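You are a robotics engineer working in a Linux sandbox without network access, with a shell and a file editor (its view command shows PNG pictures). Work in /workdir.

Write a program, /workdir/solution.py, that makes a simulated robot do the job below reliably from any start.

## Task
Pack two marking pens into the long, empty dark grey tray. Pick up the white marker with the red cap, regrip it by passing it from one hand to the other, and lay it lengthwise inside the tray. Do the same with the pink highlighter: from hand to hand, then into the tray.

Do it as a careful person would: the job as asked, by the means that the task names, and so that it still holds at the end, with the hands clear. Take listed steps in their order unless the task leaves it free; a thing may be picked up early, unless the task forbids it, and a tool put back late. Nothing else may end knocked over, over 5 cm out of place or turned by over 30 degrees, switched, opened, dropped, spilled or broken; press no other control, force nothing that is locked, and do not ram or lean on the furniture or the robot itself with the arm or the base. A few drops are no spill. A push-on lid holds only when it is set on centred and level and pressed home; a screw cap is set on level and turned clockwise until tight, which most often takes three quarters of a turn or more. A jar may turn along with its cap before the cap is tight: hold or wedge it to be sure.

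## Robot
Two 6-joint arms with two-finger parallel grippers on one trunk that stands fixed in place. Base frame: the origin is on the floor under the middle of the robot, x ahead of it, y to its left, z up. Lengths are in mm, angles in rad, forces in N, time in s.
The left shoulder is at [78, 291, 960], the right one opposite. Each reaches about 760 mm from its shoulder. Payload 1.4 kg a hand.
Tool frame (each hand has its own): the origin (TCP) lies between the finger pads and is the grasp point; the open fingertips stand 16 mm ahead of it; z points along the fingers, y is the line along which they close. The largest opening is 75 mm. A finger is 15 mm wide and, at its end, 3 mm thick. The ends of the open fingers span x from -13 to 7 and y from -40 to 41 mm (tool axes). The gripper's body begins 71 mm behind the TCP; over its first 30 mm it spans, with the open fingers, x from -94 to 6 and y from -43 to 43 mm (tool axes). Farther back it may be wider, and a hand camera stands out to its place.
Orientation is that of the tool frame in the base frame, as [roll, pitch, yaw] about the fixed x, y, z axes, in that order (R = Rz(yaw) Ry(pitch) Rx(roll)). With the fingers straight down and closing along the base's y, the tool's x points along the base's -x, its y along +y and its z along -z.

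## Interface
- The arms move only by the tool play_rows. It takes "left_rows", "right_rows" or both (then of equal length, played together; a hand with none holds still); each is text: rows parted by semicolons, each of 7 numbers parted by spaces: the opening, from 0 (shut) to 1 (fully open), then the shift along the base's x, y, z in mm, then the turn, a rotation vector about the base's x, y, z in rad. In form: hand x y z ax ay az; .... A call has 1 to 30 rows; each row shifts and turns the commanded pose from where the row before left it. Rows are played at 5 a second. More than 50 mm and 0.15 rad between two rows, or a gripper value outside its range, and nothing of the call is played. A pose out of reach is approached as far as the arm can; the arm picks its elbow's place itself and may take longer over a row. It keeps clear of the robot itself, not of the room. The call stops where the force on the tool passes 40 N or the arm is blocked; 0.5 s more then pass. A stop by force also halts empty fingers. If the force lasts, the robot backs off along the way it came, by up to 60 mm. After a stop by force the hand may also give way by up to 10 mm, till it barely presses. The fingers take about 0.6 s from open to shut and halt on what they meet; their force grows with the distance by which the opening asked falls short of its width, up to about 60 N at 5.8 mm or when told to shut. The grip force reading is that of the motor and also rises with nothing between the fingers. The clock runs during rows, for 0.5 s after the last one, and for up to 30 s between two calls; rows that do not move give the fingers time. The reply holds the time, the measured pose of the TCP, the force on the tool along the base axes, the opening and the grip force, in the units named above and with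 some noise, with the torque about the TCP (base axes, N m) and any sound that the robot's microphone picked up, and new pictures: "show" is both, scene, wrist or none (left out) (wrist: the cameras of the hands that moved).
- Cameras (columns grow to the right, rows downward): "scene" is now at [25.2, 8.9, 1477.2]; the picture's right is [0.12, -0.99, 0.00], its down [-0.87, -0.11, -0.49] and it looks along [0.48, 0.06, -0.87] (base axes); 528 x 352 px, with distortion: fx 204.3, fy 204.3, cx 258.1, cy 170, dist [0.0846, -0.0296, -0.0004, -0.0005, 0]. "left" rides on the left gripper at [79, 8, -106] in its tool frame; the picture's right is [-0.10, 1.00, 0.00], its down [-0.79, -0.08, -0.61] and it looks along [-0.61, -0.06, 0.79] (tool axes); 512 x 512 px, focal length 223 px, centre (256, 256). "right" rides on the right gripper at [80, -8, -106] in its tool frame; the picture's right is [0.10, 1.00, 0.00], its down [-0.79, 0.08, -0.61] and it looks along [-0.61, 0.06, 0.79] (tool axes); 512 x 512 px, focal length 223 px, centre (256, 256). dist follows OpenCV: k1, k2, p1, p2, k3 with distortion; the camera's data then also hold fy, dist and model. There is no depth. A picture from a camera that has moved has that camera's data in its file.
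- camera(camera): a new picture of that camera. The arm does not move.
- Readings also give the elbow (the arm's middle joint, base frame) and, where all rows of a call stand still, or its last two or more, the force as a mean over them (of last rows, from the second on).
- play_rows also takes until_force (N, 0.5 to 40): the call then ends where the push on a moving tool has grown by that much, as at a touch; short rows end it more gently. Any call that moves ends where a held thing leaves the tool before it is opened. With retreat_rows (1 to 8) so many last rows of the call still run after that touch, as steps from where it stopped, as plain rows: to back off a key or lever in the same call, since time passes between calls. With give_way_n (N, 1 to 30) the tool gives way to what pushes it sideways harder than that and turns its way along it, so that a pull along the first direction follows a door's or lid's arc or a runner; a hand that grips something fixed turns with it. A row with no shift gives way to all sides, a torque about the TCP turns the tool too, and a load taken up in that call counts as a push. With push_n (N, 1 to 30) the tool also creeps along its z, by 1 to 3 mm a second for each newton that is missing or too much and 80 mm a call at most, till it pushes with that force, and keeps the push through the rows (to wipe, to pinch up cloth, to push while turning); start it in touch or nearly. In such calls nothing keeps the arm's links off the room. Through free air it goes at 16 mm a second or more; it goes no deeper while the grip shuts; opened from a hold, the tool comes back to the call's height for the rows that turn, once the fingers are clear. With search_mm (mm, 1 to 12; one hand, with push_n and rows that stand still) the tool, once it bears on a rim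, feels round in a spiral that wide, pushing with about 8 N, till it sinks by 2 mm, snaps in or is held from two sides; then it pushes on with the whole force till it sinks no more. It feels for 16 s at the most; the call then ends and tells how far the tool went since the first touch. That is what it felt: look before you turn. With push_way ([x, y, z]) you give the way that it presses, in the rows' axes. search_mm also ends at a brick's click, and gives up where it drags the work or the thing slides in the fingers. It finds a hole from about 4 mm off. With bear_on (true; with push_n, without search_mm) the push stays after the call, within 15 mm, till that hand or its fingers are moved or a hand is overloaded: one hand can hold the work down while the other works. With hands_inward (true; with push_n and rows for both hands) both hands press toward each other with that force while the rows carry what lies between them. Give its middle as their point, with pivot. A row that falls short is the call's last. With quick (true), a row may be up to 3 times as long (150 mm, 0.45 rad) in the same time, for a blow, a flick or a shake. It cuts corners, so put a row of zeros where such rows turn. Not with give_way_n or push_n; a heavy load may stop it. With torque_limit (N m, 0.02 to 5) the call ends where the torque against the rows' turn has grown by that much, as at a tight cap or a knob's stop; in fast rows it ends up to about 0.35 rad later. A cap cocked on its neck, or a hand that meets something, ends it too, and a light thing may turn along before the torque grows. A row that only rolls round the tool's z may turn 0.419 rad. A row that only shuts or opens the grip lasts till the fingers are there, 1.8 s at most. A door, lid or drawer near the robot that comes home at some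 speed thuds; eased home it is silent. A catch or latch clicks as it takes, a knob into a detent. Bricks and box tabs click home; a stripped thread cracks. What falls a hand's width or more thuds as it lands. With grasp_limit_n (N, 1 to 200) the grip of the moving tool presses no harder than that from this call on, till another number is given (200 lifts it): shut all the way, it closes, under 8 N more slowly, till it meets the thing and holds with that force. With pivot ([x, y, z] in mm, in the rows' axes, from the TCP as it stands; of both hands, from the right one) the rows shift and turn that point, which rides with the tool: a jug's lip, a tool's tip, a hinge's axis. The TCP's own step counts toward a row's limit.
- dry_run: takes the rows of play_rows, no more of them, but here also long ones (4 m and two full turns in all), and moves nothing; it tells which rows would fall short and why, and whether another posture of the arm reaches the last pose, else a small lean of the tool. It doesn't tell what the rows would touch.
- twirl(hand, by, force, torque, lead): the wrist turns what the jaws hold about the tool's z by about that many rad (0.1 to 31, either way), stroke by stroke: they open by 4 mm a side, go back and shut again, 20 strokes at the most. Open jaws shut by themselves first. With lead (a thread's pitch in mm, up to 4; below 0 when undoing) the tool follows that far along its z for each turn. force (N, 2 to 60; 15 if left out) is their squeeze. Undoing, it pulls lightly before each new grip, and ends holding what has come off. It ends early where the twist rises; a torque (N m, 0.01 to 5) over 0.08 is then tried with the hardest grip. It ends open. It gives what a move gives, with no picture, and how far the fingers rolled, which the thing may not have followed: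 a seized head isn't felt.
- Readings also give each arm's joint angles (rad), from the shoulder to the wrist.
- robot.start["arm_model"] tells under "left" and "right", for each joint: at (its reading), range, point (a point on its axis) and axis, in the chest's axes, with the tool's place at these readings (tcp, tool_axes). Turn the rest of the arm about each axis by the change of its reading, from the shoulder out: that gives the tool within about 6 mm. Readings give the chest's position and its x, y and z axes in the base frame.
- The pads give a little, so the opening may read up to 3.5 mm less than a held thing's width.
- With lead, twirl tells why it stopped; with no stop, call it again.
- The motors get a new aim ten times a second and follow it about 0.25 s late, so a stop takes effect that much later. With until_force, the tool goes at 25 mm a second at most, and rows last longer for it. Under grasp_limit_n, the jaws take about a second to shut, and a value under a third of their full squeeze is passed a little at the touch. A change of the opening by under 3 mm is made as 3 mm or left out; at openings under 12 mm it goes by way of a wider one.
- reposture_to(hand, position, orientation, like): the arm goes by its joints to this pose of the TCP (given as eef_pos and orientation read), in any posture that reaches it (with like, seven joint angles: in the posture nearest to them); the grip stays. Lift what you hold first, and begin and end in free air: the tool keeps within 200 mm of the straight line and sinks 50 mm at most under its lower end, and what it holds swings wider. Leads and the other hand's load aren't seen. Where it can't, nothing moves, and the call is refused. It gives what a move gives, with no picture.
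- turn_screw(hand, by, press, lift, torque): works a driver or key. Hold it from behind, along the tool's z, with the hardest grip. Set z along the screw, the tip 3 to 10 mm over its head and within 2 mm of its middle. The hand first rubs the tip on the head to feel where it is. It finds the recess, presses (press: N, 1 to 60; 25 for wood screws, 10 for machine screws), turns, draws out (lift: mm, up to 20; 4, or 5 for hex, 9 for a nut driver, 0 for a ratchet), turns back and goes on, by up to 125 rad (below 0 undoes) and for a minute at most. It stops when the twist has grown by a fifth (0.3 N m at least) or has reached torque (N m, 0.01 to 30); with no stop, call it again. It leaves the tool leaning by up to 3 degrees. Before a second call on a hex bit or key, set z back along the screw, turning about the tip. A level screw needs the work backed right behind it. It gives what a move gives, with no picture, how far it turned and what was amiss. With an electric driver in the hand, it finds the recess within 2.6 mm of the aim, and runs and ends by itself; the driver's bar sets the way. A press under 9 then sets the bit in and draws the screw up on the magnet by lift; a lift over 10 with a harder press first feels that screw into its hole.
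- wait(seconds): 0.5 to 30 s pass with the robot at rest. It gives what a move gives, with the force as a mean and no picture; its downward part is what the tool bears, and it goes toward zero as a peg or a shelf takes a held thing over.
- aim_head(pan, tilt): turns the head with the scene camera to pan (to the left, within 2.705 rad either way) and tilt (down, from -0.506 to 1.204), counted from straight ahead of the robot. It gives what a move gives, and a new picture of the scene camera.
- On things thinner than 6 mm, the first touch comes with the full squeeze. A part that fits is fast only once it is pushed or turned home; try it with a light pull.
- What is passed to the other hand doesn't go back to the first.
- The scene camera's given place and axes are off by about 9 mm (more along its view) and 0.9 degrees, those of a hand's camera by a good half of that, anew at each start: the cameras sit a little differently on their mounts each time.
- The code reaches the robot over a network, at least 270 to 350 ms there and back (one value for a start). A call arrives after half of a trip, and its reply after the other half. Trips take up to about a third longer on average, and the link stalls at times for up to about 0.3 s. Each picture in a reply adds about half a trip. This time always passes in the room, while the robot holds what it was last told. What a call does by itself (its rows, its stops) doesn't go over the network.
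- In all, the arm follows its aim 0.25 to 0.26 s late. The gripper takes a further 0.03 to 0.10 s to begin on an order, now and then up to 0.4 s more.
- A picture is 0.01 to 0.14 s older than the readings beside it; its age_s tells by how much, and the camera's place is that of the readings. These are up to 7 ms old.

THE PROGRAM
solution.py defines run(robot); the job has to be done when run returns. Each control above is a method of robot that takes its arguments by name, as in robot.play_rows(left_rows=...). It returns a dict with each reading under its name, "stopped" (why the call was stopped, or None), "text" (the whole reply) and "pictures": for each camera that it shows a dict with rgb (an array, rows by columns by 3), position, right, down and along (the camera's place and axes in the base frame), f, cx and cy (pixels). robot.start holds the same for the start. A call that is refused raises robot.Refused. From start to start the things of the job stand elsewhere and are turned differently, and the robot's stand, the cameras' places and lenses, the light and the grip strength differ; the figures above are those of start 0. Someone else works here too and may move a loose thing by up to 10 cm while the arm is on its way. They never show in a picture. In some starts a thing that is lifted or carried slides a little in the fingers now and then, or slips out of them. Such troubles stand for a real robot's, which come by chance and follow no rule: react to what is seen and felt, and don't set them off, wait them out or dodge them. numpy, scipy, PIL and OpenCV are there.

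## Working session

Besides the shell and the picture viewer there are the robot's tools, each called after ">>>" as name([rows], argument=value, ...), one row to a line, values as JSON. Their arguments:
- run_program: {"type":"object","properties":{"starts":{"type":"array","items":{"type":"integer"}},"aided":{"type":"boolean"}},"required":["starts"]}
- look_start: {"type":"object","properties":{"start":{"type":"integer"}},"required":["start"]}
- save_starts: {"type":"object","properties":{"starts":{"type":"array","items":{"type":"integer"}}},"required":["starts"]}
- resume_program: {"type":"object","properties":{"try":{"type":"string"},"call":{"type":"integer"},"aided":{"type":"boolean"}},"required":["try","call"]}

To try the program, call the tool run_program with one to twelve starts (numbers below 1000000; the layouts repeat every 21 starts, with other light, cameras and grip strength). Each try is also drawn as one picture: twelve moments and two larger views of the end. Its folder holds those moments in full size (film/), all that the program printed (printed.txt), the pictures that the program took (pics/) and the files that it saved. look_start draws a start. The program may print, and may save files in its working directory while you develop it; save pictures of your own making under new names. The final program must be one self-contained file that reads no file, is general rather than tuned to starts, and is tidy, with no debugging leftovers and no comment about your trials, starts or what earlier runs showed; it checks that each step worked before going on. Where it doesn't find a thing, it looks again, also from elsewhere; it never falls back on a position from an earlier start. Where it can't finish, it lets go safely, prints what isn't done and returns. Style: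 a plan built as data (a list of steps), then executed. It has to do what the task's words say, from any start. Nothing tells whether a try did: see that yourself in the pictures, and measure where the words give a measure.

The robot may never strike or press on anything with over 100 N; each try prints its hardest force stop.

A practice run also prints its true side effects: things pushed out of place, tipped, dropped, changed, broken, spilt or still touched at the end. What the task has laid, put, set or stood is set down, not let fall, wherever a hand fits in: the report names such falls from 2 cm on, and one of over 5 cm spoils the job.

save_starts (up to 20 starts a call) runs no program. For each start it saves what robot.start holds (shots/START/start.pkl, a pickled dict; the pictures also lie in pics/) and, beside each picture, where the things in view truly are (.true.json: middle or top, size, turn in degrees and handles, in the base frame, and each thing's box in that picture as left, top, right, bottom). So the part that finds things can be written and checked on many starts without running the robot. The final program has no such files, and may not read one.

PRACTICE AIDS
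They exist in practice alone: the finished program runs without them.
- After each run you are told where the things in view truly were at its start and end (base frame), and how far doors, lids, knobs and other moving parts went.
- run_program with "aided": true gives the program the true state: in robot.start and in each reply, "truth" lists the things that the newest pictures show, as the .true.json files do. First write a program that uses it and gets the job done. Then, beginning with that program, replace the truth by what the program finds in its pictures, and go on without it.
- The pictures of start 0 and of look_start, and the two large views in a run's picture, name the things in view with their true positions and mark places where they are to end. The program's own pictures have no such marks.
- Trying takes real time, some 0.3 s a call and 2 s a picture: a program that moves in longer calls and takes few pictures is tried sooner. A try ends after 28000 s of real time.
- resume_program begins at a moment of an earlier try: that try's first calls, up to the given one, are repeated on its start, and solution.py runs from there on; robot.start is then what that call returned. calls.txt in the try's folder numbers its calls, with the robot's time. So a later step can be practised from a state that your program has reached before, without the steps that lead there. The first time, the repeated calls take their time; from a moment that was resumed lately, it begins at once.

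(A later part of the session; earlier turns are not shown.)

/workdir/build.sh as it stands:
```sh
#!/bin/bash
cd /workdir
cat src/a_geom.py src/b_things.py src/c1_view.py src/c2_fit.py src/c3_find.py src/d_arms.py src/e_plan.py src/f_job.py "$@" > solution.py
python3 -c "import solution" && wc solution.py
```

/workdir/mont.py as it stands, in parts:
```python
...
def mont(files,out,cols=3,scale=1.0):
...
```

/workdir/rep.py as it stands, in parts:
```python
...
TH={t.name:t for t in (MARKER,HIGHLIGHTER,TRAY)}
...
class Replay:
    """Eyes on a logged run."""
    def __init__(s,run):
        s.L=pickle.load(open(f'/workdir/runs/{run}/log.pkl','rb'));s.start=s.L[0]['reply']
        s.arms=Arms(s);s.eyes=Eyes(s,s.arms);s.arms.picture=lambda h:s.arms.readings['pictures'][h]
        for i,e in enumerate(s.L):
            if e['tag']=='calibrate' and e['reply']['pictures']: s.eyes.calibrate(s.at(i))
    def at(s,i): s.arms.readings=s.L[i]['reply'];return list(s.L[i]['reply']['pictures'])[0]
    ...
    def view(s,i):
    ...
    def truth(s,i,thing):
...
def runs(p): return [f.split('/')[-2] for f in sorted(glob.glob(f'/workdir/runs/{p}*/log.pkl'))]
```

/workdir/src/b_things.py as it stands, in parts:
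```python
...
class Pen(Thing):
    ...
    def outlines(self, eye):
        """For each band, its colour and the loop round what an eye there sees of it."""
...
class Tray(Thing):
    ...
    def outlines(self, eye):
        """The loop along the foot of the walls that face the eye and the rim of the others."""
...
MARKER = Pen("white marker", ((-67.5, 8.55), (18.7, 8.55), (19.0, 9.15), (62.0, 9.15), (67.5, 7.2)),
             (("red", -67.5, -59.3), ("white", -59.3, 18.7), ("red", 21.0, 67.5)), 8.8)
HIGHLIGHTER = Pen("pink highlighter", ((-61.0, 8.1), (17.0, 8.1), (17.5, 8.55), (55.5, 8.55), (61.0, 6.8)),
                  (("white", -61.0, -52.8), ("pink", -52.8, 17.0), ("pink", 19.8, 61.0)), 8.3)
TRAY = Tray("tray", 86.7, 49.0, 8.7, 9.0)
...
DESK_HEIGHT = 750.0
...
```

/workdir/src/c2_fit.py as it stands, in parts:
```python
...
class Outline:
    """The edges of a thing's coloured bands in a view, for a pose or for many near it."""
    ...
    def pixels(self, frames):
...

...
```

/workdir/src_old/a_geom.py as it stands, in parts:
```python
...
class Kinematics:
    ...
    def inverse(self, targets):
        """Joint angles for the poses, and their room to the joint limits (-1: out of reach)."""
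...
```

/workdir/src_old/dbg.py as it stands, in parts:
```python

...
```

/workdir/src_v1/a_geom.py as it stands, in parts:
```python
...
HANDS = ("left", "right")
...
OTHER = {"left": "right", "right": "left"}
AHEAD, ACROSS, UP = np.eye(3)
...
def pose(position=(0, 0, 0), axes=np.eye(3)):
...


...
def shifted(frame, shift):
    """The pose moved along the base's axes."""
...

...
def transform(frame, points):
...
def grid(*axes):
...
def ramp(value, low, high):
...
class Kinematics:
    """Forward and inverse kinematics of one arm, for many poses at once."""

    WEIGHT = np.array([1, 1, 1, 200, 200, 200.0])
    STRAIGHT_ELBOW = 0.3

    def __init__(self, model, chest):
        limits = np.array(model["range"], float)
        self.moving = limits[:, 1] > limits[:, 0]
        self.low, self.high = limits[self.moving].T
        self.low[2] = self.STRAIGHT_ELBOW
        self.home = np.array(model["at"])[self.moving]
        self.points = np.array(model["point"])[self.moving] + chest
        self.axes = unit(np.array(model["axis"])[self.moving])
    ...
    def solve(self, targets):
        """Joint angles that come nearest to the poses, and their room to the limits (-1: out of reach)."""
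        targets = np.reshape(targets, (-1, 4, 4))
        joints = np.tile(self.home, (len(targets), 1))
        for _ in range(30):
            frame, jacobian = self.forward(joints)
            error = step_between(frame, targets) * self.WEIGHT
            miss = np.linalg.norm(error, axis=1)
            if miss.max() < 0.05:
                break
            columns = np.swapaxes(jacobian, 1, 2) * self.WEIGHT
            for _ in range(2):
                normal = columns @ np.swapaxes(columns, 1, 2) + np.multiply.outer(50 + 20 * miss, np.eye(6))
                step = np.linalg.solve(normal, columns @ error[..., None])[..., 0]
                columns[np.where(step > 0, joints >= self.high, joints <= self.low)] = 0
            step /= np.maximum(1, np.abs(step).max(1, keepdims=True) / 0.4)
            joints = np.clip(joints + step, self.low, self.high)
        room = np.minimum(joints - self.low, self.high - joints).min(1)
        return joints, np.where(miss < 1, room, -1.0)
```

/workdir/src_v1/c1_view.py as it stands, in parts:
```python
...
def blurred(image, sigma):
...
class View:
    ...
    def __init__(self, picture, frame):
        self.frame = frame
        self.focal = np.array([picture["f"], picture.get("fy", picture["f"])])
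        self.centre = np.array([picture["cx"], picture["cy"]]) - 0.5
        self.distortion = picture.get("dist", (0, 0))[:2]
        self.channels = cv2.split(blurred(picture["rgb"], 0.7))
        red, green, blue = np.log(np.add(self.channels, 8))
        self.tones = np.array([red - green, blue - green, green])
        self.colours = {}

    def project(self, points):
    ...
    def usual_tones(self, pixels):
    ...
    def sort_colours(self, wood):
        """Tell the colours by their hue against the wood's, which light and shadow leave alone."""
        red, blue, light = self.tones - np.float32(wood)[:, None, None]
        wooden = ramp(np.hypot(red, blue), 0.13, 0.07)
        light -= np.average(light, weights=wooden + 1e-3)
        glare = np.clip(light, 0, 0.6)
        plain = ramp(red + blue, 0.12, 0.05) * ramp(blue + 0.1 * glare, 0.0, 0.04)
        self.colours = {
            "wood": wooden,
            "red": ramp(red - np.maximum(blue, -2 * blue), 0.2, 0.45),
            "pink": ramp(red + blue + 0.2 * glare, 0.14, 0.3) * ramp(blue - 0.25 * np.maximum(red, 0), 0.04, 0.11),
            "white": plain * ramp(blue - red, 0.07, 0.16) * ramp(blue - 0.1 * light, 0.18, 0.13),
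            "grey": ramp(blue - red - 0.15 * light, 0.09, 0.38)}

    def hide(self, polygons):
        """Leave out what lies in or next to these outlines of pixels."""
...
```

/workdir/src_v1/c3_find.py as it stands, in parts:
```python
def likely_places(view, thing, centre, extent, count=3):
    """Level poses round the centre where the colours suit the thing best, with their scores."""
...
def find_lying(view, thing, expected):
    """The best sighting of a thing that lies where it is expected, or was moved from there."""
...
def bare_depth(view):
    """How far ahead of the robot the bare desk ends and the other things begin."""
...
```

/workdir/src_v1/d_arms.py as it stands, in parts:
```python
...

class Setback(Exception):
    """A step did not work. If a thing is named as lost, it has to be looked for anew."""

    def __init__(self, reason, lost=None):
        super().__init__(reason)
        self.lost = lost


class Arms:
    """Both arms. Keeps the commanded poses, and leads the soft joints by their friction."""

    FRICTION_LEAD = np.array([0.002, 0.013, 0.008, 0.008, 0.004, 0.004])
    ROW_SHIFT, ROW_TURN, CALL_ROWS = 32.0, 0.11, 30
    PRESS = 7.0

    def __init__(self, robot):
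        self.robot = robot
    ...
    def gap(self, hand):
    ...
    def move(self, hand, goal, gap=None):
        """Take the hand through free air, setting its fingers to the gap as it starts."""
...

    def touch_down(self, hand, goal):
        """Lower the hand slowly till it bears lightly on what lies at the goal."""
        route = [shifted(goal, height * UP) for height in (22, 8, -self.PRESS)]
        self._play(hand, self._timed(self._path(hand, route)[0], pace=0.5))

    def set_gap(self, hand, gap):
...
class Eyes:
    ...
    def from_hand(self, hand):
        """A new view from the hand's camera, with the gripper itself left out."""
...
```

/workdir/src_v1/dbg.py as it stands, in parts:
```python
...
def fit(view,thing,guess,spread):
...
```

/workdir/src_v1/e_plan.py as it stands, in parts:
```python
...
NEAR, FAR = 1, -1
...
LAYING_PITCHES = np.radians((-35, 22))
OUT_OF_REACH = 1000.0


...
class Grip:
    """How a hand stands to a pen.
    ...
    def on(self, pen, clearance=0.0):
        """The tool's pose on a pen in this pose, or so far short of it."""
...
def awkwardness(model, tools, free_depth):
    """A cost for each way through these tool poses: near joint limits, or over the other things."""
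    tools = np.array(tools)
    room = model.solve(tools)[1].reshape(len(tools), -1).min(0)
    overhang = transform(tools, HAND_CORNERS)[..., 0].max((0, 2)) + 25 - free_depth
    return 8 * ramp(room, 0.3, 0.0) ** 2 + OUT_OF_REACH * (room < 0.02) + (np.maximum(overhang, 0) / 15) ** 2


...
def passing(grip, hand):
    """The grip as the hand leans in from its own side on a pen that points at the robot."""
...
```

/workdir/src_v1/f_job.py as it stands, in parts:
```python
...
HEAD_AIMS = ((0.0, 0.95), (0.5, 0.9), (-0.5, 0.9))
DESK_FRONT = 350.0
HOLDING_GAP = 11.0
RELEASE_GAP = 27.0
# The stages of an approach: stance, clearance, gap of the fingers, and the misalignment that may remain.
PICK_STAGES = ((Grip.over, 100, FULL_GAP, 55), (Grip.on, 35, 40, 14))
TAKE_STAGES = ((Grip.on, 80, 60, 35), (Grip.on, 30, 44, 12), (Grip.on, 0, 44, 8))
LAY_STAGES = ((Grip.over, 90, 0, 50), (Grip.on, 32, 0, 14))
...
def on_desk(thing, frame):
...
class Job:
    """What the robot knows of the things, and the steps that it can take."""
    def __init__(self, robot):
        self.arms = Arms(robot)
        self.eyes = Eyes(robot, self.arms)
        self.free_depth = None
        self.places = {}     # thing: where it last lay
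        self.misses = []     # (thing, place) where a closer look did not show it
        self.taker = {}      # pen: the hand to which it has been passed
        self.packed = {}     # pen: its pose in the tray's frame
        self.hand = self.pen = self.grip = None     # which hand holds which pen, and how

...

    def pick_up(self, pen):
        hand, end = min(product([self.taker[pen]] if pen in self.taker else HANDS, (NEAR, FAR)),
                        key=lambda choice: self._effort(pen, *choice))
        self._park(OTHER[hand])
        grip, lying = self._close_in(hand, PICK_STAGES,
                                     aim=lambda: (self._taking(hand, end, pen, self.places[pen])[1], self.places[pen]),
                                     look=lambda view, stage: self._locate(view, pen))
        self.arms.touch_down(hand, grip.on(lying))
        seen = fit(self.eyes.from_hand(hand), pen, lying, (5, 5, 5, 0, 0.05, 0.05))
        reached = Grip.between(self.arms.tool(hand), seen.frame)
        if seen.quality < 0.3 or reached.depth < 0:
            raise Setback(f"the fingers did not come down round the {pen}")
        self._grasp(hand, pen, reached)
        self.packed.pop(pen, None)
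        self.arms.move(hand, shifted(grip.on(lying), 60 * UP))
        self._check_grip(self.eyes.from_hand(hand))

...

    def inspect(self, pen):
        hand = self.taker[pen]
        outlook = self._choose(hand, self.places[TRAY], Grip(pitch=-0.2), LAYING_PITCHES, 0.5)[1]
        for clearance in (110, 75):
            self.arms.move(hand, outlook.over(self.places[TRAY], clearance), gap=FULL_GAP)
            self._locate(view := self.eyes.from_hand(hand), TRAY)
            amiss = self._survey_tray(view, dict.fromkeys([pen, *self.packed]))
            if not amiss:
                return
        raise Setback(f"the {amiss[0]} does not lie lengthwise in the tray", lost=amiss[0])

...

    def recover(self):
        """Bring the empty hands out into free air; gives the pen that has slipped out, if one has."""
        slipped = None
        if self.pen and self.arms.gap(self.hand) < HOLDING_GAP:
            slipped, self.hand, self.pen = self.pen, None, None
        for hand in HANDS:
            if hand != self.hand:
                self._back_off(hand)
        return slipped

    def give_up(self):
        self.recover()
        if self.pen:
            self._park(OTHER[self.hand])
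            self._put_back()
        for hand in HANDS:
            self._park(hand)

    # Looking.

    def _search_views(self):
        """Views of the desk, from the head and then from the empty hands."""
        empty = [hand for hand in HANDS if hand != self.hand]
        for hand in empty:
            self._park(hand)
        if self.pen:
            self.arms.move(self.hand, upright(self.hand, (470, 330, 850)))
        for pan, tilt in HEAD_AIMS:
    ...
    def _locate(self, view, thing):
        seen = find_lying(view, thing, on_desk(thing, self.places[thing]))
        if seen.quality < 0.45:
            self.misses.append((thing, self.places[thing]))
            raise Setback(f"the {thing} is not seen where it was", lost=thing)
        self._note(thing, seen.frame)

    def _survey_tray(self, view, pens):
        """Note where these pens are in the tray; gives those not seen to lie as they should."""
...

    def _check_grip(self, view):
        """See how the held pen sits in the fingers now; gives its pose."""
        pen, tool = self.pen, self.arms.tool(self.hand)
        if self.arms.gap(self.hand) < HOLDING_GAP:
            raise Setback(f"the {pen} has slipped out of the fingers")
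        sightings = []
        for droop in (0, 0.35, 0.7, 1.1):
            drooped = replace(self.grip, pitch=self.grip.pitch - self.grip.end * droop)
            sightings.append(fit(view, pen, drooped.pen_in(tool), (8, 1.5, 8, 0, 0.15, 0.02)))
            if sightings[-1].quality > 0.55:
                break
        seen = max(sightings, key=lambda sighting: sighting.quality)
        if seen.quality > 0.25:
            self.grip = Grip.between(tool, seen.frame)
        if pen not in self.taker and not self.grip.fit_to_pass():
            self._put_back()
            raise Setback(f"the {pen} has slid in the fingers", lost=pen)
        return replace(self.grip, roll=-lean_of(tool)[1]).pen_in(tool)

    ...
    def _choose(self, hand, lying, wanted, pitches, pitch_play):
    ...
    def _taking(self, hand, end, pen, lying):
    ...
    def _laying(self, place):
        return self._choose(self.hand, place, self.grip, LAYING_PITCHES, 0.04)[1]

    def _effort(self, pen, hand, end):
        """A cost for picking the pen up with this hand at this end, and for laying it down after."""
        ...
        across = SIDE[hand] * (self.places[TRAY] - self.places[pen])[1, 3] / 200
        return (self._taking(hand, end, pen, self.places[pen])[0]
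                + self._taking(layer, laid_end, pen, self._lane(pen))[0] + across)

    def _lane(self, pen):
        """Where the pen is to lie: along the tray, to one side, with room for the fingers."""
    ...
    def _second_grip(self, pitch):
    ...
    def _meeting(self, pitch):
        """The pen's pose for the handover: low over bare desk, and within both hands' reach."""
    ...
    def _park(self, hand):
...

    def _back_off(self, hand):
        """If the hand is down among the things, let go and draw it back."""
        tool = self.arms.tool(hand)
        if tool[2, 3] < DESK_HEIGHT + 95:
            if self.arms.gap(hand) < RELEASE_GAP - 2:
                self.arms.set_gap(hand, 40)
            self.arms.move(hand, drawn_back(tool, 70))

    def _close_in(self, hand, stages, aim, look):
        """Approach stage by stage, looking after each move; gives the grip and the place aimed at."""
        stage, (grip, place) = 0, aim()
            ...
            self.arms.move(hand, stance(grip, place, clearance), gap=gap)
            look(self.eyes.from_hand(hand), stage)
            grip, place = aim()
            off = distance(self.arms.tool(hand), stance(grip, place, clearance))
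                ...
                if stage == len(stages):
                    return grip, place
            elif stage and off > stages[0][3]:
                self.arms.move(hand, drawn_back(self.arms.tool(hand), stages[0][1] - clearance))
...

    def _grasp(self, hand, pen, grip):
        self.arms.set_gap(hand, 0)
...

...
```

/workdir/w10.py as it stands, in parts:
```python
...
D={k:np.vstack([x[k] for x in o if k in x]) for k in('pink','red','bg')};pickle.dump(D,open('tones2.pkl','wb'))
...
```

View /workdir/v/a.png

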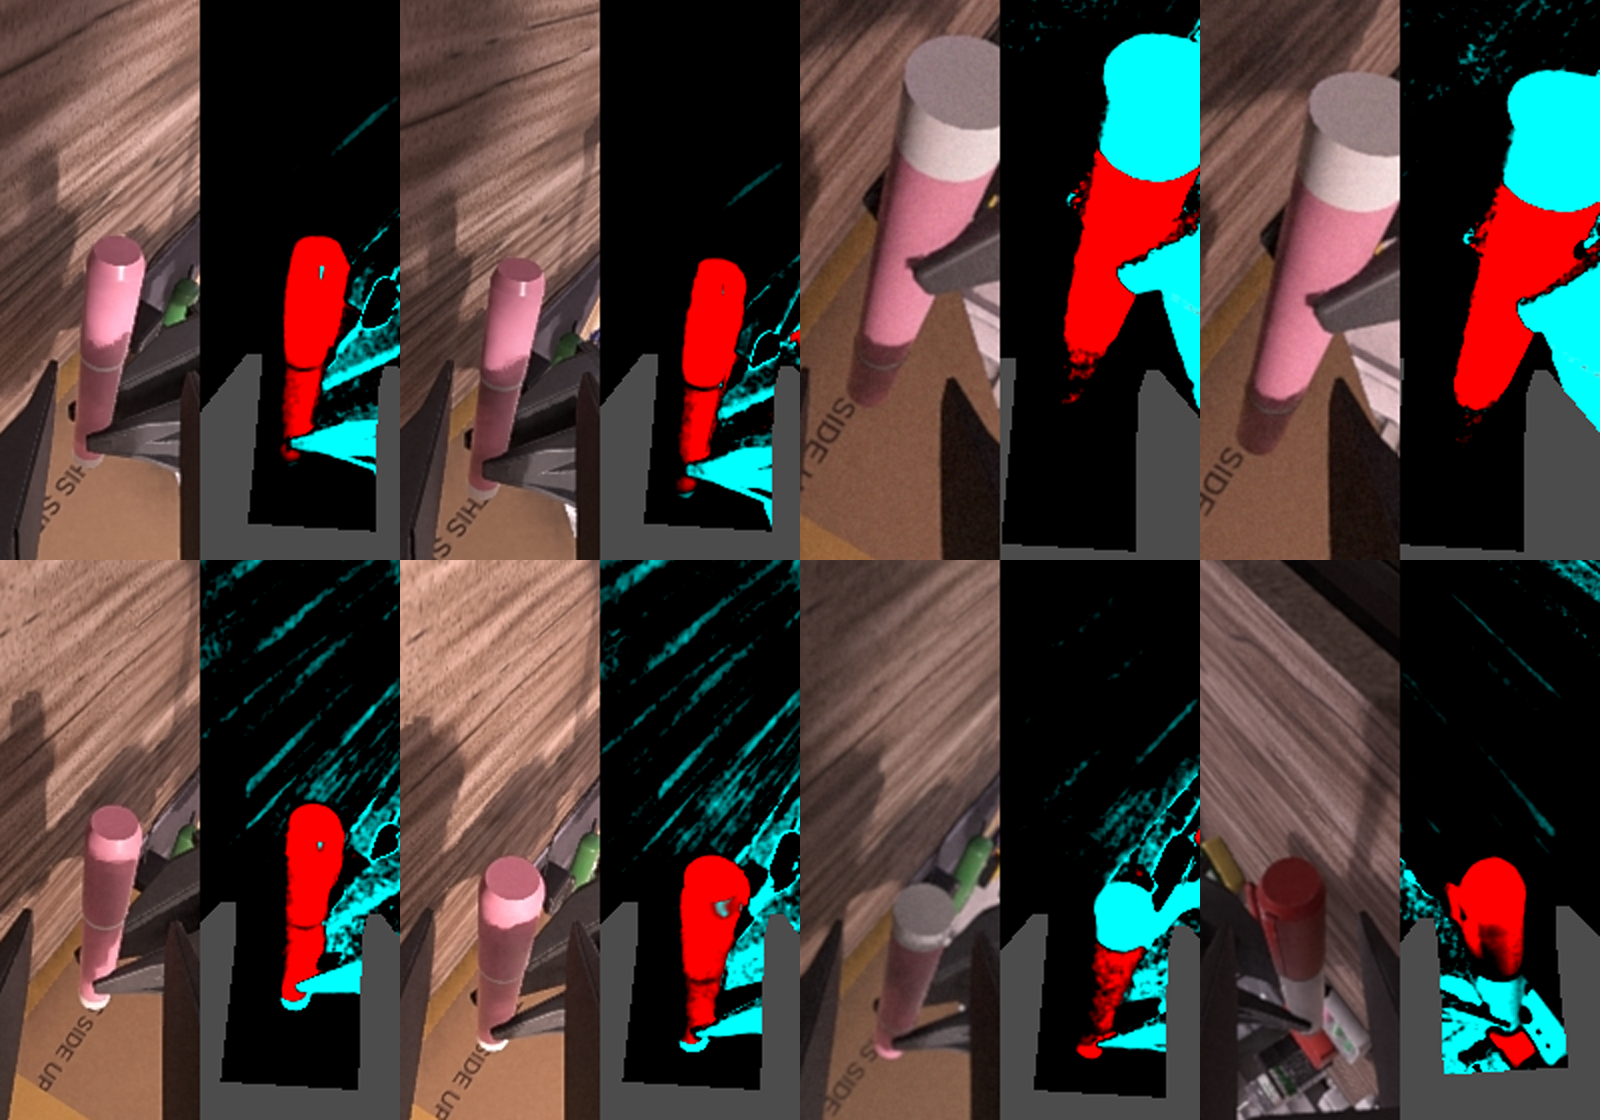

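```bash
cd /workdir && sed -i '/matplotlib/d;/^f,A=plt/,$d' w10.py && cat >> w10.py <<'E'
from mont import mont
ims=[]
for lo,hi in((-3,-1.0),(-1.0,-.7),(-.7,-.4),(-.4,-.1),(-.1,.3),(.3,2)):
    im=np.zeros((320,480,3),np.uint8)
    for c,k in enumerate(('pink','bg','red')):
        d=D[k][(D[k][:,2]>lo)&(D[k][:,2]<hi)];H=np.histogram2d(-d[:,1],d[:,0],(80,120),((-.45,.35),(-.3,.9)))[0]
        im[...,c]=cv2.resize(np.uint8(np.clip(np.log1p(H)*110,0,255)),None,fx=4,fy=4,interpolation=0)
    im[20::40]|=60;im[:,::40]|=60;im[180]=200;im[:,120]=200
    cv2.putText(im,f'{lo} {hi}',(330,14),0,.5,(0,255,255),1);ims.append(im)
mont(ims,'v/a.png',3,1)
E
OMP_NUM_THREADS=1 python3 w10.py
```

```text
(no output)
```

View /workdir/v/a.png

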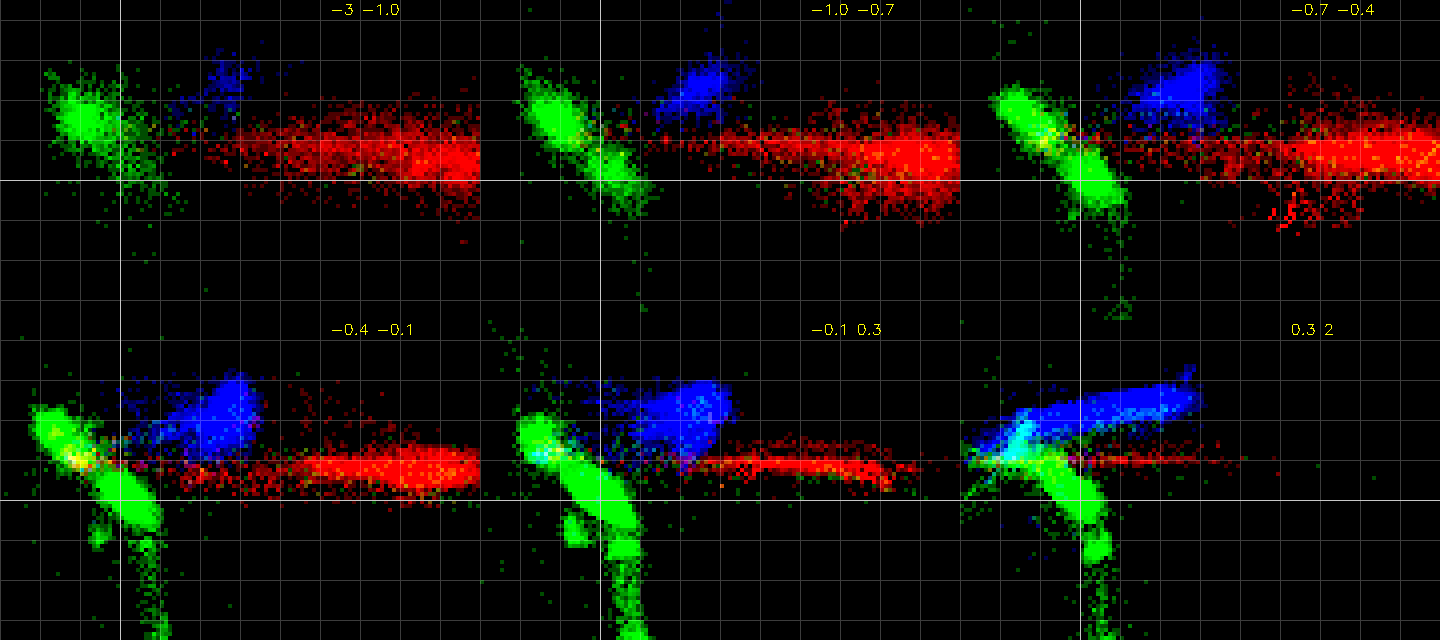

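```bash
cd /workdir && cat > w11.py <<'E'
# search benchmark: head views of saved starts and logged runs, and close looks
from rep import *
import json
from multiprocessing import Pool
def head(v,truth):
    out=[];fd=bare_depth(v)
    for th in (TRAY,MARKER,HIGHLIGHTER):
        t=truth(th)
        if t is None: continue
        r=(fd-350)/2;f=likely_places(v,th,np.array([350+r,0,750+th.half_height]),(r,700))
        good=[s for s,F in f if np.linalg.norm((F-t)[:2,3])<45];bad=[s for s,F in f if np.linalg.norm((F-t)[:2,3])>=90]
        out.append((th.name,max(good,default=0),max(bad,default=0),f[0][1][:3,0]@t[:3,0]))
    return out
def job(run):
    R=Replay(run);H=[];C=[]
    for i,e in enumerate(R.L):
        if e.get('call')=='aim_head' and not H: H=[(run,*x) for x in head(R.view(i),lambda th:R.truth(i,th))]
        elif e['fits'] and (e['tag'] in('pick_up/_close_in','grasp/_close_in','inspect')):
            v=R.view(i)
            for n,vf,F,q in e['fits']:
                th=TH[n];s=find_lying(v,th,shifted(on_desk(th,F),(30,-40,0)));d=(inverse(F)@s.frame)
                C.append((run,i,n,q,s.quality,np.linalg.norm(d[:3,3]),d[0,0] if th is not TRAY else 1))
    return H,C
with Pool(8) as P: o=P.map(job,[r for p in sys.argv[1:] for r in runs(p)])
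H=[x for h,c in o for x in h];C=[x for h,c in o for x in c]
for n in TH:
    a=np.array([x[2:] for x in H if x[1]==n]);print(n,'true min/med %.2f %.2f  false max %.2f  margin min %.2f  reversed %d'%(a[:,0].min(),np.median(a[:,0]),a[:,1].max(),(a[:,0]-a[:,1]).min(),(a[:,2]<0).sum()))
    a=np.array([x[3:] for x in C if x[2]==n]);print('   close n',len(a),'q old',np.percentile(a[:,0]*100,[0,5,50]),'new',np.percentile(a[:,1]*100,[0,5,50]),'moved',np.percentile(a[:,2],[50,95,100]),'flips',(a[:,3]<0).sum())
for x in C:
    if x[4]<0.55 or x[5]>7 or x[6]<0: print(x[:3],np.round(x[3:],2).tolist())
E
export OMP_NUM_THREADS=1; time python3 w11.py 008 010
python3 - <<'E'
p='src/c1_view.py';s=open(p).read()
s=s.replace("-2 * blue), 0.2, 0.45)","-2 * blue), 0.14, 0.36)").replace("np.maximum(red, 0), 0.04, 0.11)","np.maximum(red, 0), 0.0, 0.08)")
open(p,'w').write(s)
E
python3 w11.py 008 010
```

```text
white marker true min/med 0.48 0.78  false max 0.42  margin min 0.17  reversed 0
   close n 111 q old [43.4 66.  90.6] new [26.7 62.8 90.7] moved [  0.2   3.  256. ] flips 0
pink highlighter true min/med 0.53 0.85  false max 0.52  margin min 0.33  reversed 3
   close n 91 q old [60.6 75.1 92. ] new [55.2 69.4 86.5] moved [1.  3.2 4.3] flips 0
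tray true min/med 0.71 0.78  false max 0.27  margin min 0.46  reversed 8
   close n 51 q old [61.3 66.9 81.3] new [35.9 67.  81.3] moved [ 0.1  3.8 48.7] flips 0
('008_start17', 42, 'white marker') [0.43, 0.29, 213.45, 0.99]
('008_start4', 46, 'white marker') [0.52, 0.53, 1.34, 1.0]
('010_start12', 50, 'tray') [0.66, 0.36, 48.71, 1.0]
('010_start12', 50, 'white marker') [0.66, 0.53, 16.05, 1.0]
('010_start16', 66, 'white marker') [0.56, 0.27, 256.01, 0.99]
('010_start18', 42, 'white marker') [0.49, 0.49, 0.61, 1.0]
white marker true min/med 0.59 0.81  false max 0.42  margin min 0.27  reversed 0
   close n 111 q old [43.4 66.  90.6] new [26.7 64.  90.9] moved [  0.3   2.8 256. ] flips 1
pink highlighter true min/med 0.50 0.82  false max 0.52  margin min 0.27  reversed 3
   close n 91 q old [60.6 75.1 92. ] new [55.1 68.3 85.3] moved [1.  3.2 4.3] flips 0
tray true min/med 0.71 0.78  false max 0.27  margin min 0.46  reversed 8
   close n 51 q old [61.3 66.9 81.3] new [35.9 67.  81.3] moved [ 0.1  3.8 48.7] flips 0
('008_start17', 42, 'white marker') [0.43, 0.34, 97.4, -1.0]
('008_start4', 46, 'white marker') [0.52, 0.54, 0.74, 1.0]
('010_start12', 50, 'tray') [0.66, 0.36, 48.71, 1.0]
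('010_start12', 50, 'white marker') [0.66, 0.52, 15.27, 1.0]
('010_start16', 66, 'white marker') [0.56, 0.27, 256.01, 0.99]
('010_start18', 42, 'white marker') [0.49, 0.5, 0.88, 1.0]
real	3m31.750s
user	6m44.577s
sys	0m4.481s
```

```bash
cd /workdir && nproc && cat > w12.py <<'E'
from rep import *
from mont import mont
top=[];bot=[]
for a in sys.argv[1:]:
    run,ids=a.split(':');R=Replay(run)
    for i in map(int,ids.split(',')):
        e=R.L[i];v=R.view(i);h=R.at(i)
        im=e['reply']['pictures'][h]['rgb'][:300,80:440,::-1].copy()
        m=np.nan_to_num(np.stack([v.colours['grey'],v.colours['white'],np.maximum(v.colours['pink'],v.colours['red'])],-1)[:300,80:440],nan=.3)
        cv2.putText(im,f"{run[4:]} {i} {e['tag']}",(3,14),0,.5,(0,255,255),1);top.append(im);bot.append(np.uint8(m*255))
        for n,vf,F,q in e['fits']:
            if n[0]=='w':
                px=v.project(transform(F,grid(np.arange(-55,15,3),(-4,4),(4,))));print(a,np.round(100*(np.array(v.usual_tones(px))-R.eyes.wood[h])),'wood',np.round(100*np.array(R.eyes.wood[h])))
mont(top+bot,'v/a.png',len(top),1)
E
python3 w12.py 008_start17:42 010_start16:66 010_start12:50 010_start18:42
```

```text
2
008_start17:42 [-22.  10.  45.] wood [ 22. -10. 512.]
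010_start16:66 [-24.  12.  53.] wood [ 24. -12. 500.]
010_start12:50 [-21.   5.  48.] wood [ 21.  -4. 508.]
010_start18:42 [-34.  14.  49.] wood [ 34. -14. 508.]
```

View /workdir/v/a.png

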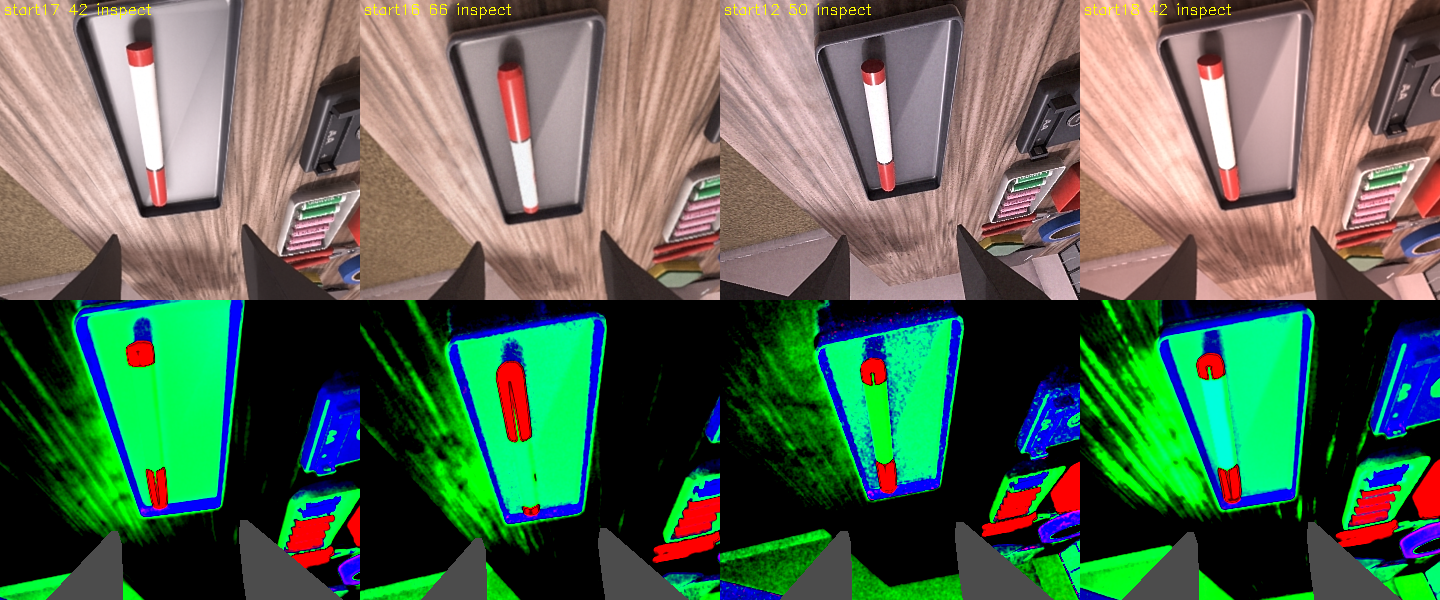

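```bash
cd /workdir && python3 - <<'E'
p='src/c1_view.py';s=open(p).read()
s=s.replace('''        self.colours = {
''','''        white = plain * ramp(blue - red, 0.07, 0.16) * ramp(blue - 0.1 * light, 0.18, 0.13)
        # Where a sheen whitens a whole area, only what stands out brighter counts as white.
        sheen = ramp(blurred(white, 25), 0.4, 0.6) * ramp(light - blurred(light, 25), 0.2, 0.05)
        self.colours = {
''').replace('''"white": plain * ramp(blue - red, 0.07, 0.16) * ramp(blue - 0.1 * light, 0.18, 0.13),''','''"white": white * (1 - sheen),''')
open(p,'w').write(s)
E
sed -i 's/Pool(8)/Pool(2)/' w7.py w10.py w11.py; export OMP_NUM_THREADS=1; python3 w11.py 008 010; python3 w7.py 010 | sed 's/ d([^)]*)//g'
```

```text
white marker true min/med 0.59 0.81  false max 0.42  margin min 0.27  reversed 0
   close n 111 q old [43.4 66.  90.6] new [73.6 81.  92. ] moved [ 0.3  2.4 12.3] flips 0
pink highlighter true min/med 0.50 0.82  false max 0.52  margin min 0.27  reversed 3
   close n 91 q old [60.6 75.1 92. ] new [55.1 68.3 85.8] moved [1.  3.2 4.3] flips 0
tray true min/med 0.71 0.78  false max 0.27  margin min 0.46  reversed 8
   close n 51 q old [61.3 66.9 81.3] new [35.9 67.  81.3] moved [ 0.1  3.8 48.7] flips 0
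('010_start12', 50, 'tray') [0.66, 0.36, 48.71, 1.0]
('010_start12', 50, 'white marker') [0.66, 0.74, 12.32, 1.0]

010_start0 w 21: x468 q0.80/0.85 x471 q0.83/0.82 x473 q0.68/0.70
010_start0 p 55: x444 q0.88/0.89 x445 q0.85/0.78 x446 q0.82/0.72 t0.18
010_start10 w 20: x469 q0.86/0.84 x471 q0.85/0.83 x468 q0.69/0.68 x479 q0.75/0.71
010_start10 p 54: x475 q0.79/0.88 x472 q0.57/0.63 x475 q0.71/0.80 x472 q0.55/0.64 x474 q0.54/0.56 t0.18
010_start11 w 20: x460 q0.84/0.82 x459 q0.82/0.81 x459 q0.77/0.78
010_start11 p 54: x479 q0.68/0.69 x474 q0.67/0.76 x477 q0.72/0.72 x474 q0.62/0.78 x476 q0.67/0.76 t0.18
010_start12 w 26: x436 q0.55/0.54 x438 q0.72/0.71 x433 q0.72/0.68 x431 q0.51/0.49
010_start12 p 61: x495 q0.76/0.79 x482 q0.70/0.60 x485 q0.79/0.75 x481 q0.65/0.62 t0.19
010_start13 w 21: x464 q0.82/0.81 x463 q0.76/0.75 x462 q0.63/0.61
010_start13 p 54: x476 q0.82/0.87 x476 q0.72/0.82 x473 q0.57/0.72 x475 q0.60/0.71 x473 q0.68/0.65 t0.19
010_start14 w 21: x430 q0.85/0.82 x430 q0.81/0.81 x429 q0.76/0.77
010_start14 p 53: x471 q0.66/0.75 x460 q0.80/0.91 x456 q0.77/0.85 x455 q0.68/0.71 t0.13
010_start16 w 21:
010_start16 w 45: x474 q0.77/0.76 x473 q0.63/0.61 x472 q0.51/0.45
010_start16 p 111: x489 q0.77/0.74 x488 q0.68/0.65 x490 q0.75/0.72 x488 q0.58/0.56 x490 q0.62/0.64 t0.18
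010_start18 w 21: x444 q0.78/0.78 x441 q0.67/0.65 x441 q0.56/0.55
010_start18 p 53: x458 q0.85/0.78 x458 q0.83/0.84 x461 q0.83/0.84 x459 q0.85/0.83 t0.11
010_start19 w 21: x490 q0.72/0.70 x495 q0.65/0.63 x497 q0.64/0.61
010_start19 p 56: x446 q0.77/0.88 x442 q0.65/0.66 x441 q0.52/0.53 t0.18
010_start20 w 35: x454 q0.79/0.77 x453 q0.70/0.68 x450 q0.46/0.43
010_start20 p 86: x492 q0.66/0.76 x489 q0.70/0.83 x485 q0.68/0.80 x482 q0.60/0.67 t0.19
010_start21 w 21: x474 q0.80/0.82 x475 q0.75/0.76 x477 q0.54/0.52
010_start21 p 53: x443 q0.88/0.87 x445 q0.87/0.75 x447 q0.79/0.68 t0.20
010_start9 w 20: x486 q0.67/0.67 x486 q0.72/0.70 x486 q0.64/0.63
010_start9 p 52: x473 q0.61/0.55 x473 q0.70/0.57 x471 q0.47/0.48 x475 q0.49/0.42 x475 q0.74/0.58 x475 q0.61/0.58 x475 q0.71/0.59 t0.19
```

```bash
cd /workdir && python3 - <<'E'
def sub(p,*pairs):
    s=open(p).read()
    for a,b in zip(pairs[::2],pairs[1::2]):
        assert s.count(a)==1,(p,a,s.count(a))
        s=s.replace(a,b)
    open(p,'w').write(s)
open('ed.py','w').write('''def sub(p,*pairs):
    s=open(p).read()
    for a,b in zip(pairs[::2],pairs[1::2]):
        assert s.count(a)==1,(p,a,s.count(a))
        s=s.replace(a,b)
    open(p,'w').write(s)
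def between(p,a,b,new):
    s=open(p).read();i=s.index(a);j=s.index(b,i) if b else len(s)
    open(p,'w').write(s[:i]+new+s[j:])
''')
from ed import *
sub('src/a_geom.py','    STRAIGHT_ELBOW = 0.3\n','    STRAIGHT_ELBOW = 0.55     # any straighter, and the joints\' friction reads as a large force\n',
 'and their room to the limits (-1: out of reach)','and their room to the limits (below 0: out of reach)',
 'return joints, np.where(miss < 1, room, -1.0)','return joints, room - miss / 50')
sub('src/e_plan.py','OUT_OF_REACH = 1000.0\n','',
 'return 8 * ramp(room, 0.3, 0.0) ** 2 + OUT_OF_REACH * (room < 0.02) + (np','return (np.maximum(0.25 - room, 0) / 0.11) ** 2 + 20 * (room < 0.01) + (np')
between('src/d_arms.py','class Setback','class Arms','''class Setback(Exception):
    """A step did not work."""


''')
p='src/f_job.py'
sub(p,'''HOLDING_GAP = 11.0
RELEASE_GAP = 27.0
''','''# Gaps of the fingers: shut on nothing, shut on a pen's full width, just free of it, and well free of it.
EMPTY_GAP, FIRM_GAPS, RELEASE_GAP, OPEN_GAP = 8.0, (12.6, 24.0), 27.0, 40.0
''','(Grip.on, 35, 40, 14)','(Grip.on, 35, OPEN_GAP, 14)',
'''        self.taker = {} ''','''        self.lost = set()    # things to be looked for anew
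        self.failures = []   # (pen, hand, end) of grasps that did not work
        self.taker = {} ''')
between(p,'    def pick_up(self, pen):','    def inspect','''    def grasp(self, pen):
        choices = product([self.taker[pen]] if pen in self.taker else HANDS, (NEAR, FAR))
        hand, end = min(choices, key=lambda choice: self._effort(pen, *choice))
        self.failures.append((pen, hand, end))
        self._park(OTHER[hand])
        grip, view = self._close_in(hand, PICK_STAGES,
                                    aim=lambda: (self._taking(hand, end, pen, self.places[pen])[1], self.places[pen]),
                                    look=lambda view, stage: self._locate(view, pen))
        lying, (right, left) = self.places[pen], self._finger_room(view, pen, grip)
        self.arms.touch_down(hand, grip.on(lying @ pose((left - right) / 2 * ACROSS)), gap=left + right)
        seen = fit(self.eyes.from_hand(hand), pen, lying, (5, 5, 5, 0, 0.05, 0.05))
        reached = Grip.between(self.arms.tool(hand), seen.frame)
        if seen.quality < 0.3 or reached.depth < 0:
            raise Setback(f"the fingers did not come down round the {pen}")
        self._shut(hand, pen, reached)
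        self.packed.pop(pen, None)
        self.failures.pop()

    def lift(self, pen):
        self._rise(self.hand)
        self._check_grip(pen, self.eyes.from_hand(self.hand))

    def take_over(self, pen):
        if pen in self.taker:
            return
        giver, taker = self.hand, OTHER[self.hand]
        self._park(taker)
        pitch = self._taking(taker, -self.grip.end, pen, self._lane(pen))[1].pitch
        meeting = self._meeting(pitch)
        self.places[pen] = on_desk(pen, meeting)
        self.arms.move(giver, passing(self.grip, giver).on(meeting))
        offered = [self._check_grip(pen, self.eyes.from_hand(giver))]
        second = self._second_grip(pitch)

        def look(view, stage):
            self._check_hold()
            seen = fit(view, pen, offered[-1], np.multiply((8, 8, 8, 0, 0.04, 0.04), 1 if stage else 3))
            if seen.quality < 0.3:
                raise Setback(f"the {taker} hand does not see the {pen} that it is to take")
            offered.append(seen.frame)

        self.arms.move(taker, second.on(offered[0], 140))
        self._close_in(taker, TAKE_STAGES, aim=lambda: (second, offered[-1]), look=look)
        self._shut(taker, pen, Grip.between(self.arms.tool(taker), offered[-1]))

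    def free_first_hand(self, pen):
        giver = OTHER[self.hand]
        if pen not in self.taker:
            self.arms.set_gap(giver, OPEN_GAP)
            self._check_hold()
            self.taker[pen] = self.hand
        self._back_off(giver)
        self._park(giver)

    def lay_in_tray(self, pen):
        def aim():
            grip = self._laying(self._lane(pen))
            return grip, shifted(self._lane(pen), self._droop(grip) * UP)

        def look(view, stage):
            held = self._check_grip(pen, view)
            view.hide([Outline(view, pen, held).pixels(held)])
            if stage and (seen := fit(view, TRAY, self.places[TRAY], (2, 5, 5, 0.02, 0.02, 0.02))).quality > 0.5:
                self.places[TRAY] = seen.frame
            else:
                self._locate(view, TRAY)
            self._survey_tray(view, self.packed)

        grip, _ = self._close_in(self.hand, LAY_STAGES, aim, look)
        self.arms.touch_down(self.hand, grip.on(self._lane(pen)))
        self._check_hold()

    def release(self, pen):
        self._let_go(self.taker[pen])

''')
sub(p,'''        raise Setback(f"the {amiss[0]} does not lie lengthwise in the tray", lost=amiss[0])''',
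'''        self._lose(amiss[0], "does not lie lengthwise in the tray")''',
'''raise Setback(f"the {thing} is not seen where it was", lost=thing)''','''self._lose(thing, "is not seen where it was")''',
'''raise Setback(f"the {pen} has slid in the fingers", lost=pen)''','''self._lose(pen, "has slid in the fingers")''',
'''    def _check_grip(self, view):
        """See how the held pen sits in the fingers now; gives its pose."""
        pen, tool = self.pen, self.arms.tool(self.hand)
        if self.arms.gap(self.hand) < HOLDING_GAP:
            raise Setback(f"the {pen} has slipped out of the fingers")
        sightings = []
''','''    def _finger_room(self, view, pen, grip):
        """How far right and left of the pen's axis the fingers come down clear of what lies next to it."""
        spot = self.places[pen] @ pose(grip.offset * np.cos(grip.facing) * AHEAD)
        beside = [-OPEN_GAP, OPEN_GAP]
        for thing, frame in self.places.items():
            if thing is not pen and np.linalg.norm((frame - spot)[:2, 3]) < thing.half_length + 60:
                seen = find_lying(view, thing, frame)
                if seen.quality > SURE_SIGHT:
                    border = np.vstack([loop for _, loop in thing.outlines(1000 * UP)])
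                    along, across, height = transform(inverse(spot) @ seen.frame, border).T
                    beside.extend(across[(np.abs(along) < 14) & (height > -pen.half_height)])
        room = [min(side * across for across in beside if side * across > 0) for side in (-1, 1)]
        return np.clip((np.add(room, pen.half_width) - 5) / 2, pen.half_width + 1.5, OPEN_GAP / 2)

    def _check_hold(self):
        if self.arms.gap(self.hand) < EMPTY_GAP:
            raise Setback(f"the {self.pen} has slipped out of the fingers")

    def _check_grip(self, pen, view):
        """See how the held pen sits in the fingers now; gives its pose."""
        self._check_hold()
        tool, sightings = self.arms.tool(self.hand), []
''','sightings[-1].quality > 0.55','sightings[-1].quality > 0.6',
'if seen.quality < 0.45:','if seen.quality < SURE_SIGHT:',
'DESK_FRONT = 350.0\n','DESK_FRONT = 350.0\nSURE_SIGHT = 0.42\n',
'''        return self._choose(self.hand, place, self.grip, LAYING_PITCHES, 0.04)[1]
''','''        held = replace(self.grip, depth=max(self.grip.depth, 5.0))
        return self._choose(self.hand, place, held, LAYING_PITCHES, 0.04)[1]

    def _droop(self, grip):
        """How far the held pen's free end hangs down when the hand stands as for this grip."""
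        return (self.pen.half_length + abs(grip.offset)) * abs(np.sin(grip.pitch - self.grip.pitch))
''',
'''        return (self._taking(hand, end, pen, self.places[pen])[0]
                + self._taking(layer, laid_end, pen, self._lane(pen))[0] + across)''',
'''        return (self._taking(hand, end, pen, self.places[pen])[0] + across + 2 * self.failures.count((pen, hand, end))
                + self._taking(layer, laid_end, pen, self._lane(pen))[0])''',
'''            if self.arms.gap(hand) < RELEASE_GAP - 2:
                self.arms.set_gap(hand, 40)''','''            if self.arms.gap(hand) < FIRM_GAPS[1]:
                self.arms.set_gap(hand, OPEN_GAP)''',
'gives the grip and the place aimed at.','gives the grip aimed at and the last view.',
'            look(self.eyes.from_hand(hand), stage)\n','            look(view := self.eyes.from_hand(hand), stage)\n',
'                    return grip, place\n','                    return grip, view\n',
'''    def _back_off(self, hand):''','''    def _rise(self, hand):
        tool = self.arms.tool(hand)
        self.arms.move(hand, shifted(tool, max(DESK_HEIGHT + 82 - tool[2, 3], 0) * UP))

    def _back_off(self, hand):''')
between(p,'    def recover(self):','    def give_up','''    def recover(self):
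        """Bring the empty hands out into free air; gives the things to be looked for anew."""
        if self.pen and self.arms.gap(self.hand) < EMPTY_GAP:
            self.lost.add(self.pen)
            self.hand = self.pen = None
        for hand in HANDS:
            if hand != self.hand:
                self._back_off(hand)
        lost, self.lost = self.lost, set()
        return lost

''')
sub(p,'''    # Looking.
''','''    def _lose(self, thing, reason):
        self.lost.add(thing)
        raise Setback(f"the {thing} {reason}")

    # Looking.
''')
between(p,'    def _grasp(self',None,'''    def _shut(self, hand, pen, grip):
        self.arms.set_gap(hand, 0)
        if not FIRM_GAPS[0] < self.arms.gap(hand) < FIRM_GAPS[1]:
            raise Setback(f"the {hand} hand did not get hold of the {pen}")
        self.hand, self.pen, self.grip = hand, pen, grip

    def _let_go(self, hand):
        """Ease off the pen that has been set down, open the fingers and lift them out."""
        self.hand = self.pen = None
        self.arms.move(hand, shifted(self.arms.tool(hand), 1.5 * UP))
        self.arms.set_gap(hand, RELEASE_GAP)
        if self.arms.gap(hand) < FIRM_GAPS[1]:
            raise Setback(f"the {hand} hand has not opened")
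        self._rise(hand)

    def _put_back(self):
        place = self.places[self.pen]
        grip = self._laying(place)
        self.arms.move(self.hand, grip.on(place, 50 + self._droop(grip)))
        self.arms.touch_down(self.hand, grip.on(place))
        self._let_go(self.hand)


# ---------------------------------------------------------------- the plan

PEN_STEPS = ("grasp", "lift", "take_over", "free_first_hand", "lay_in_tray", "release", "inspect")
PLAN = [
    *(("calibrate", hand) for hand in HANDS),
    *(("find", thing) for thing in (TRAY, MARKER, HIGHLIGHTER)),
    *((action, MARKER) for action in PEN_STEPS),
    *((action, HIGHLIGHTER) for action in PEN_STEPS),
    *(("withdraw", hand) for hand in HANDS),
]
ATTEMPTS = 18


def run(robot):
    """Work through the plan. A step that fails is tried again; a lost thing's steps are done anew."""
    job, to_do = Job(robot), list(PLAN)
    for attempt in range(ATTEMPTS):
        try:
            lost = job.recover() if attempt else ()
            to_do = [step for step in PLAN if step in to_do or step[1] in lost]
            while to_do:
                action, subject = to_do[0]
                getattr(job, action)(subject)
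                to_do.pop(0)
            print("Both pens were passed from hand to hand and lie lengthwise in the tray.")
            return
        except (Setback, robot.Refused) as setback:
            print(f"Setback: {setback}")
    try:
        job.give_up()
    except (Setback, robot.Refused) as setback:
        print(f"Could not withdraw: {setback}")
    print("Not done: " + "; ".join(f"{action.replace('_', ' ')} ({subject})" for action, subject in to_do))
''')
sub('src/d_arms.py','''    def touch_down(self, hand, goal):
        """Lower the hand slowly till it bears lightly on what lies at the goal."""
''','''    def touch_down(self, hand, goal, gap=0):
        """Lower the hand slowly till it bears lightly on what lies at the goal."""
        self.opening[hand] = gap
''')
E
./build.sh src/dbg.py; python3 w2.py | cut -c1-200 | sed 's/meet[^|]*//g' | sed -n '1p;6p;8p;10p;15,18p;21p'
```

```text
 1155  5926 54007 solution.py
 0 672 tray [553.  31.] | [ 588. -122.] r  1 pick  0.4 [ 41  -5 -25] put  0.9 [-31   0 -30] | [600. 225.] l  1 pick  0.3 [ 20   0 -30] put  2.8 [149 -15   5] 
 5 672 tray [474. -13.] | [ 598. -241.] r -1 pick  0.9 [-87  10  -5] put  0.1 [ 11   0 -20] | [585. 195.] l  1 pick  0.2 [ -5   0 -25] put  0.3 [ 11   5 -15] 
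 7 672 tray [491. -31.] | [ 527. -291.] r -1 pick  0.3 [-79   0  -5] put  0.6 [-87   5 -25] | [615. 116.] l  1 pick  1.9 [-100   15  -15] put  0.7 [ 93  -5 -15] 
 9 672 tray [545.  28.] | [ 525. -185.] r -1 pick  0.2 [-64   0  -5] put  0.2 [-21   0 -25] | [587. 219.] l  1 pick  0.2 [  2   0 -25] put  1.0 [-21   5 -30] 
14 672 tray [508.   1.] | [ 614. -196.] r  1 pick  0.9 [-71  10 -25] put  0.4 [79  0  5] | [432. 261.] l -1 pick  0.0 [-15   0  -5] put  0.4 [ 79   0 -20] 
15 672 tray [581. -50.] | [ 565. -249.] r -1 pick  0.4 [ 67  -5 -10] put  1.1 [ -8 -10 -35] | [495.  76.] l -1 pick  0.2 [-42   0 -15] put  0.3 [ -8   5 -25] 
16 672 tray [514. -34.] | [ 576. -203.] r  1 pick  0.3 [-46   0 -25] put  1.1 [-98   5 -25] | [581. 191.] l  1 pick  0.2 [ 23   0 -25] put  0.6 [ 82  -5 -15] 
17 622 tray [503.  -5.] | [ 440. -194.] r  1 pick  0.2 [ 60   0 -15] put  0.7 [81 -5  5] | [585. 193.] l -1 pick  2.5 [ 96 -15   0] put  0.5 [ 81  -5 -20] 
20 672 tray [523. -46.] | [ 513. -327.] r -1 pick  0.3 [-75   0  -5] put  0.6 [ 37 -10 -20] | [569. 187.] l  1 pick  0.1 [-12   0 -20] put  0.4 [ 37   0 -20] 
```

```bash
cd /workdir && python3 - <<'E'
from ed import *
sub('src/f_job.py','''        self.hand = self.pen = None
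        self.arms.move(hand, shifted(self.arms.tool(hand), 1.5 * UP))
''','''        self.arms.move(hand, shifted(self.arms.tool(hand), 1.5 * UP))
        self.hand = self.pen = None
''')
E
./build.sh src/dbg.py
```

```text
 1155  5926 54007 solution.py
```

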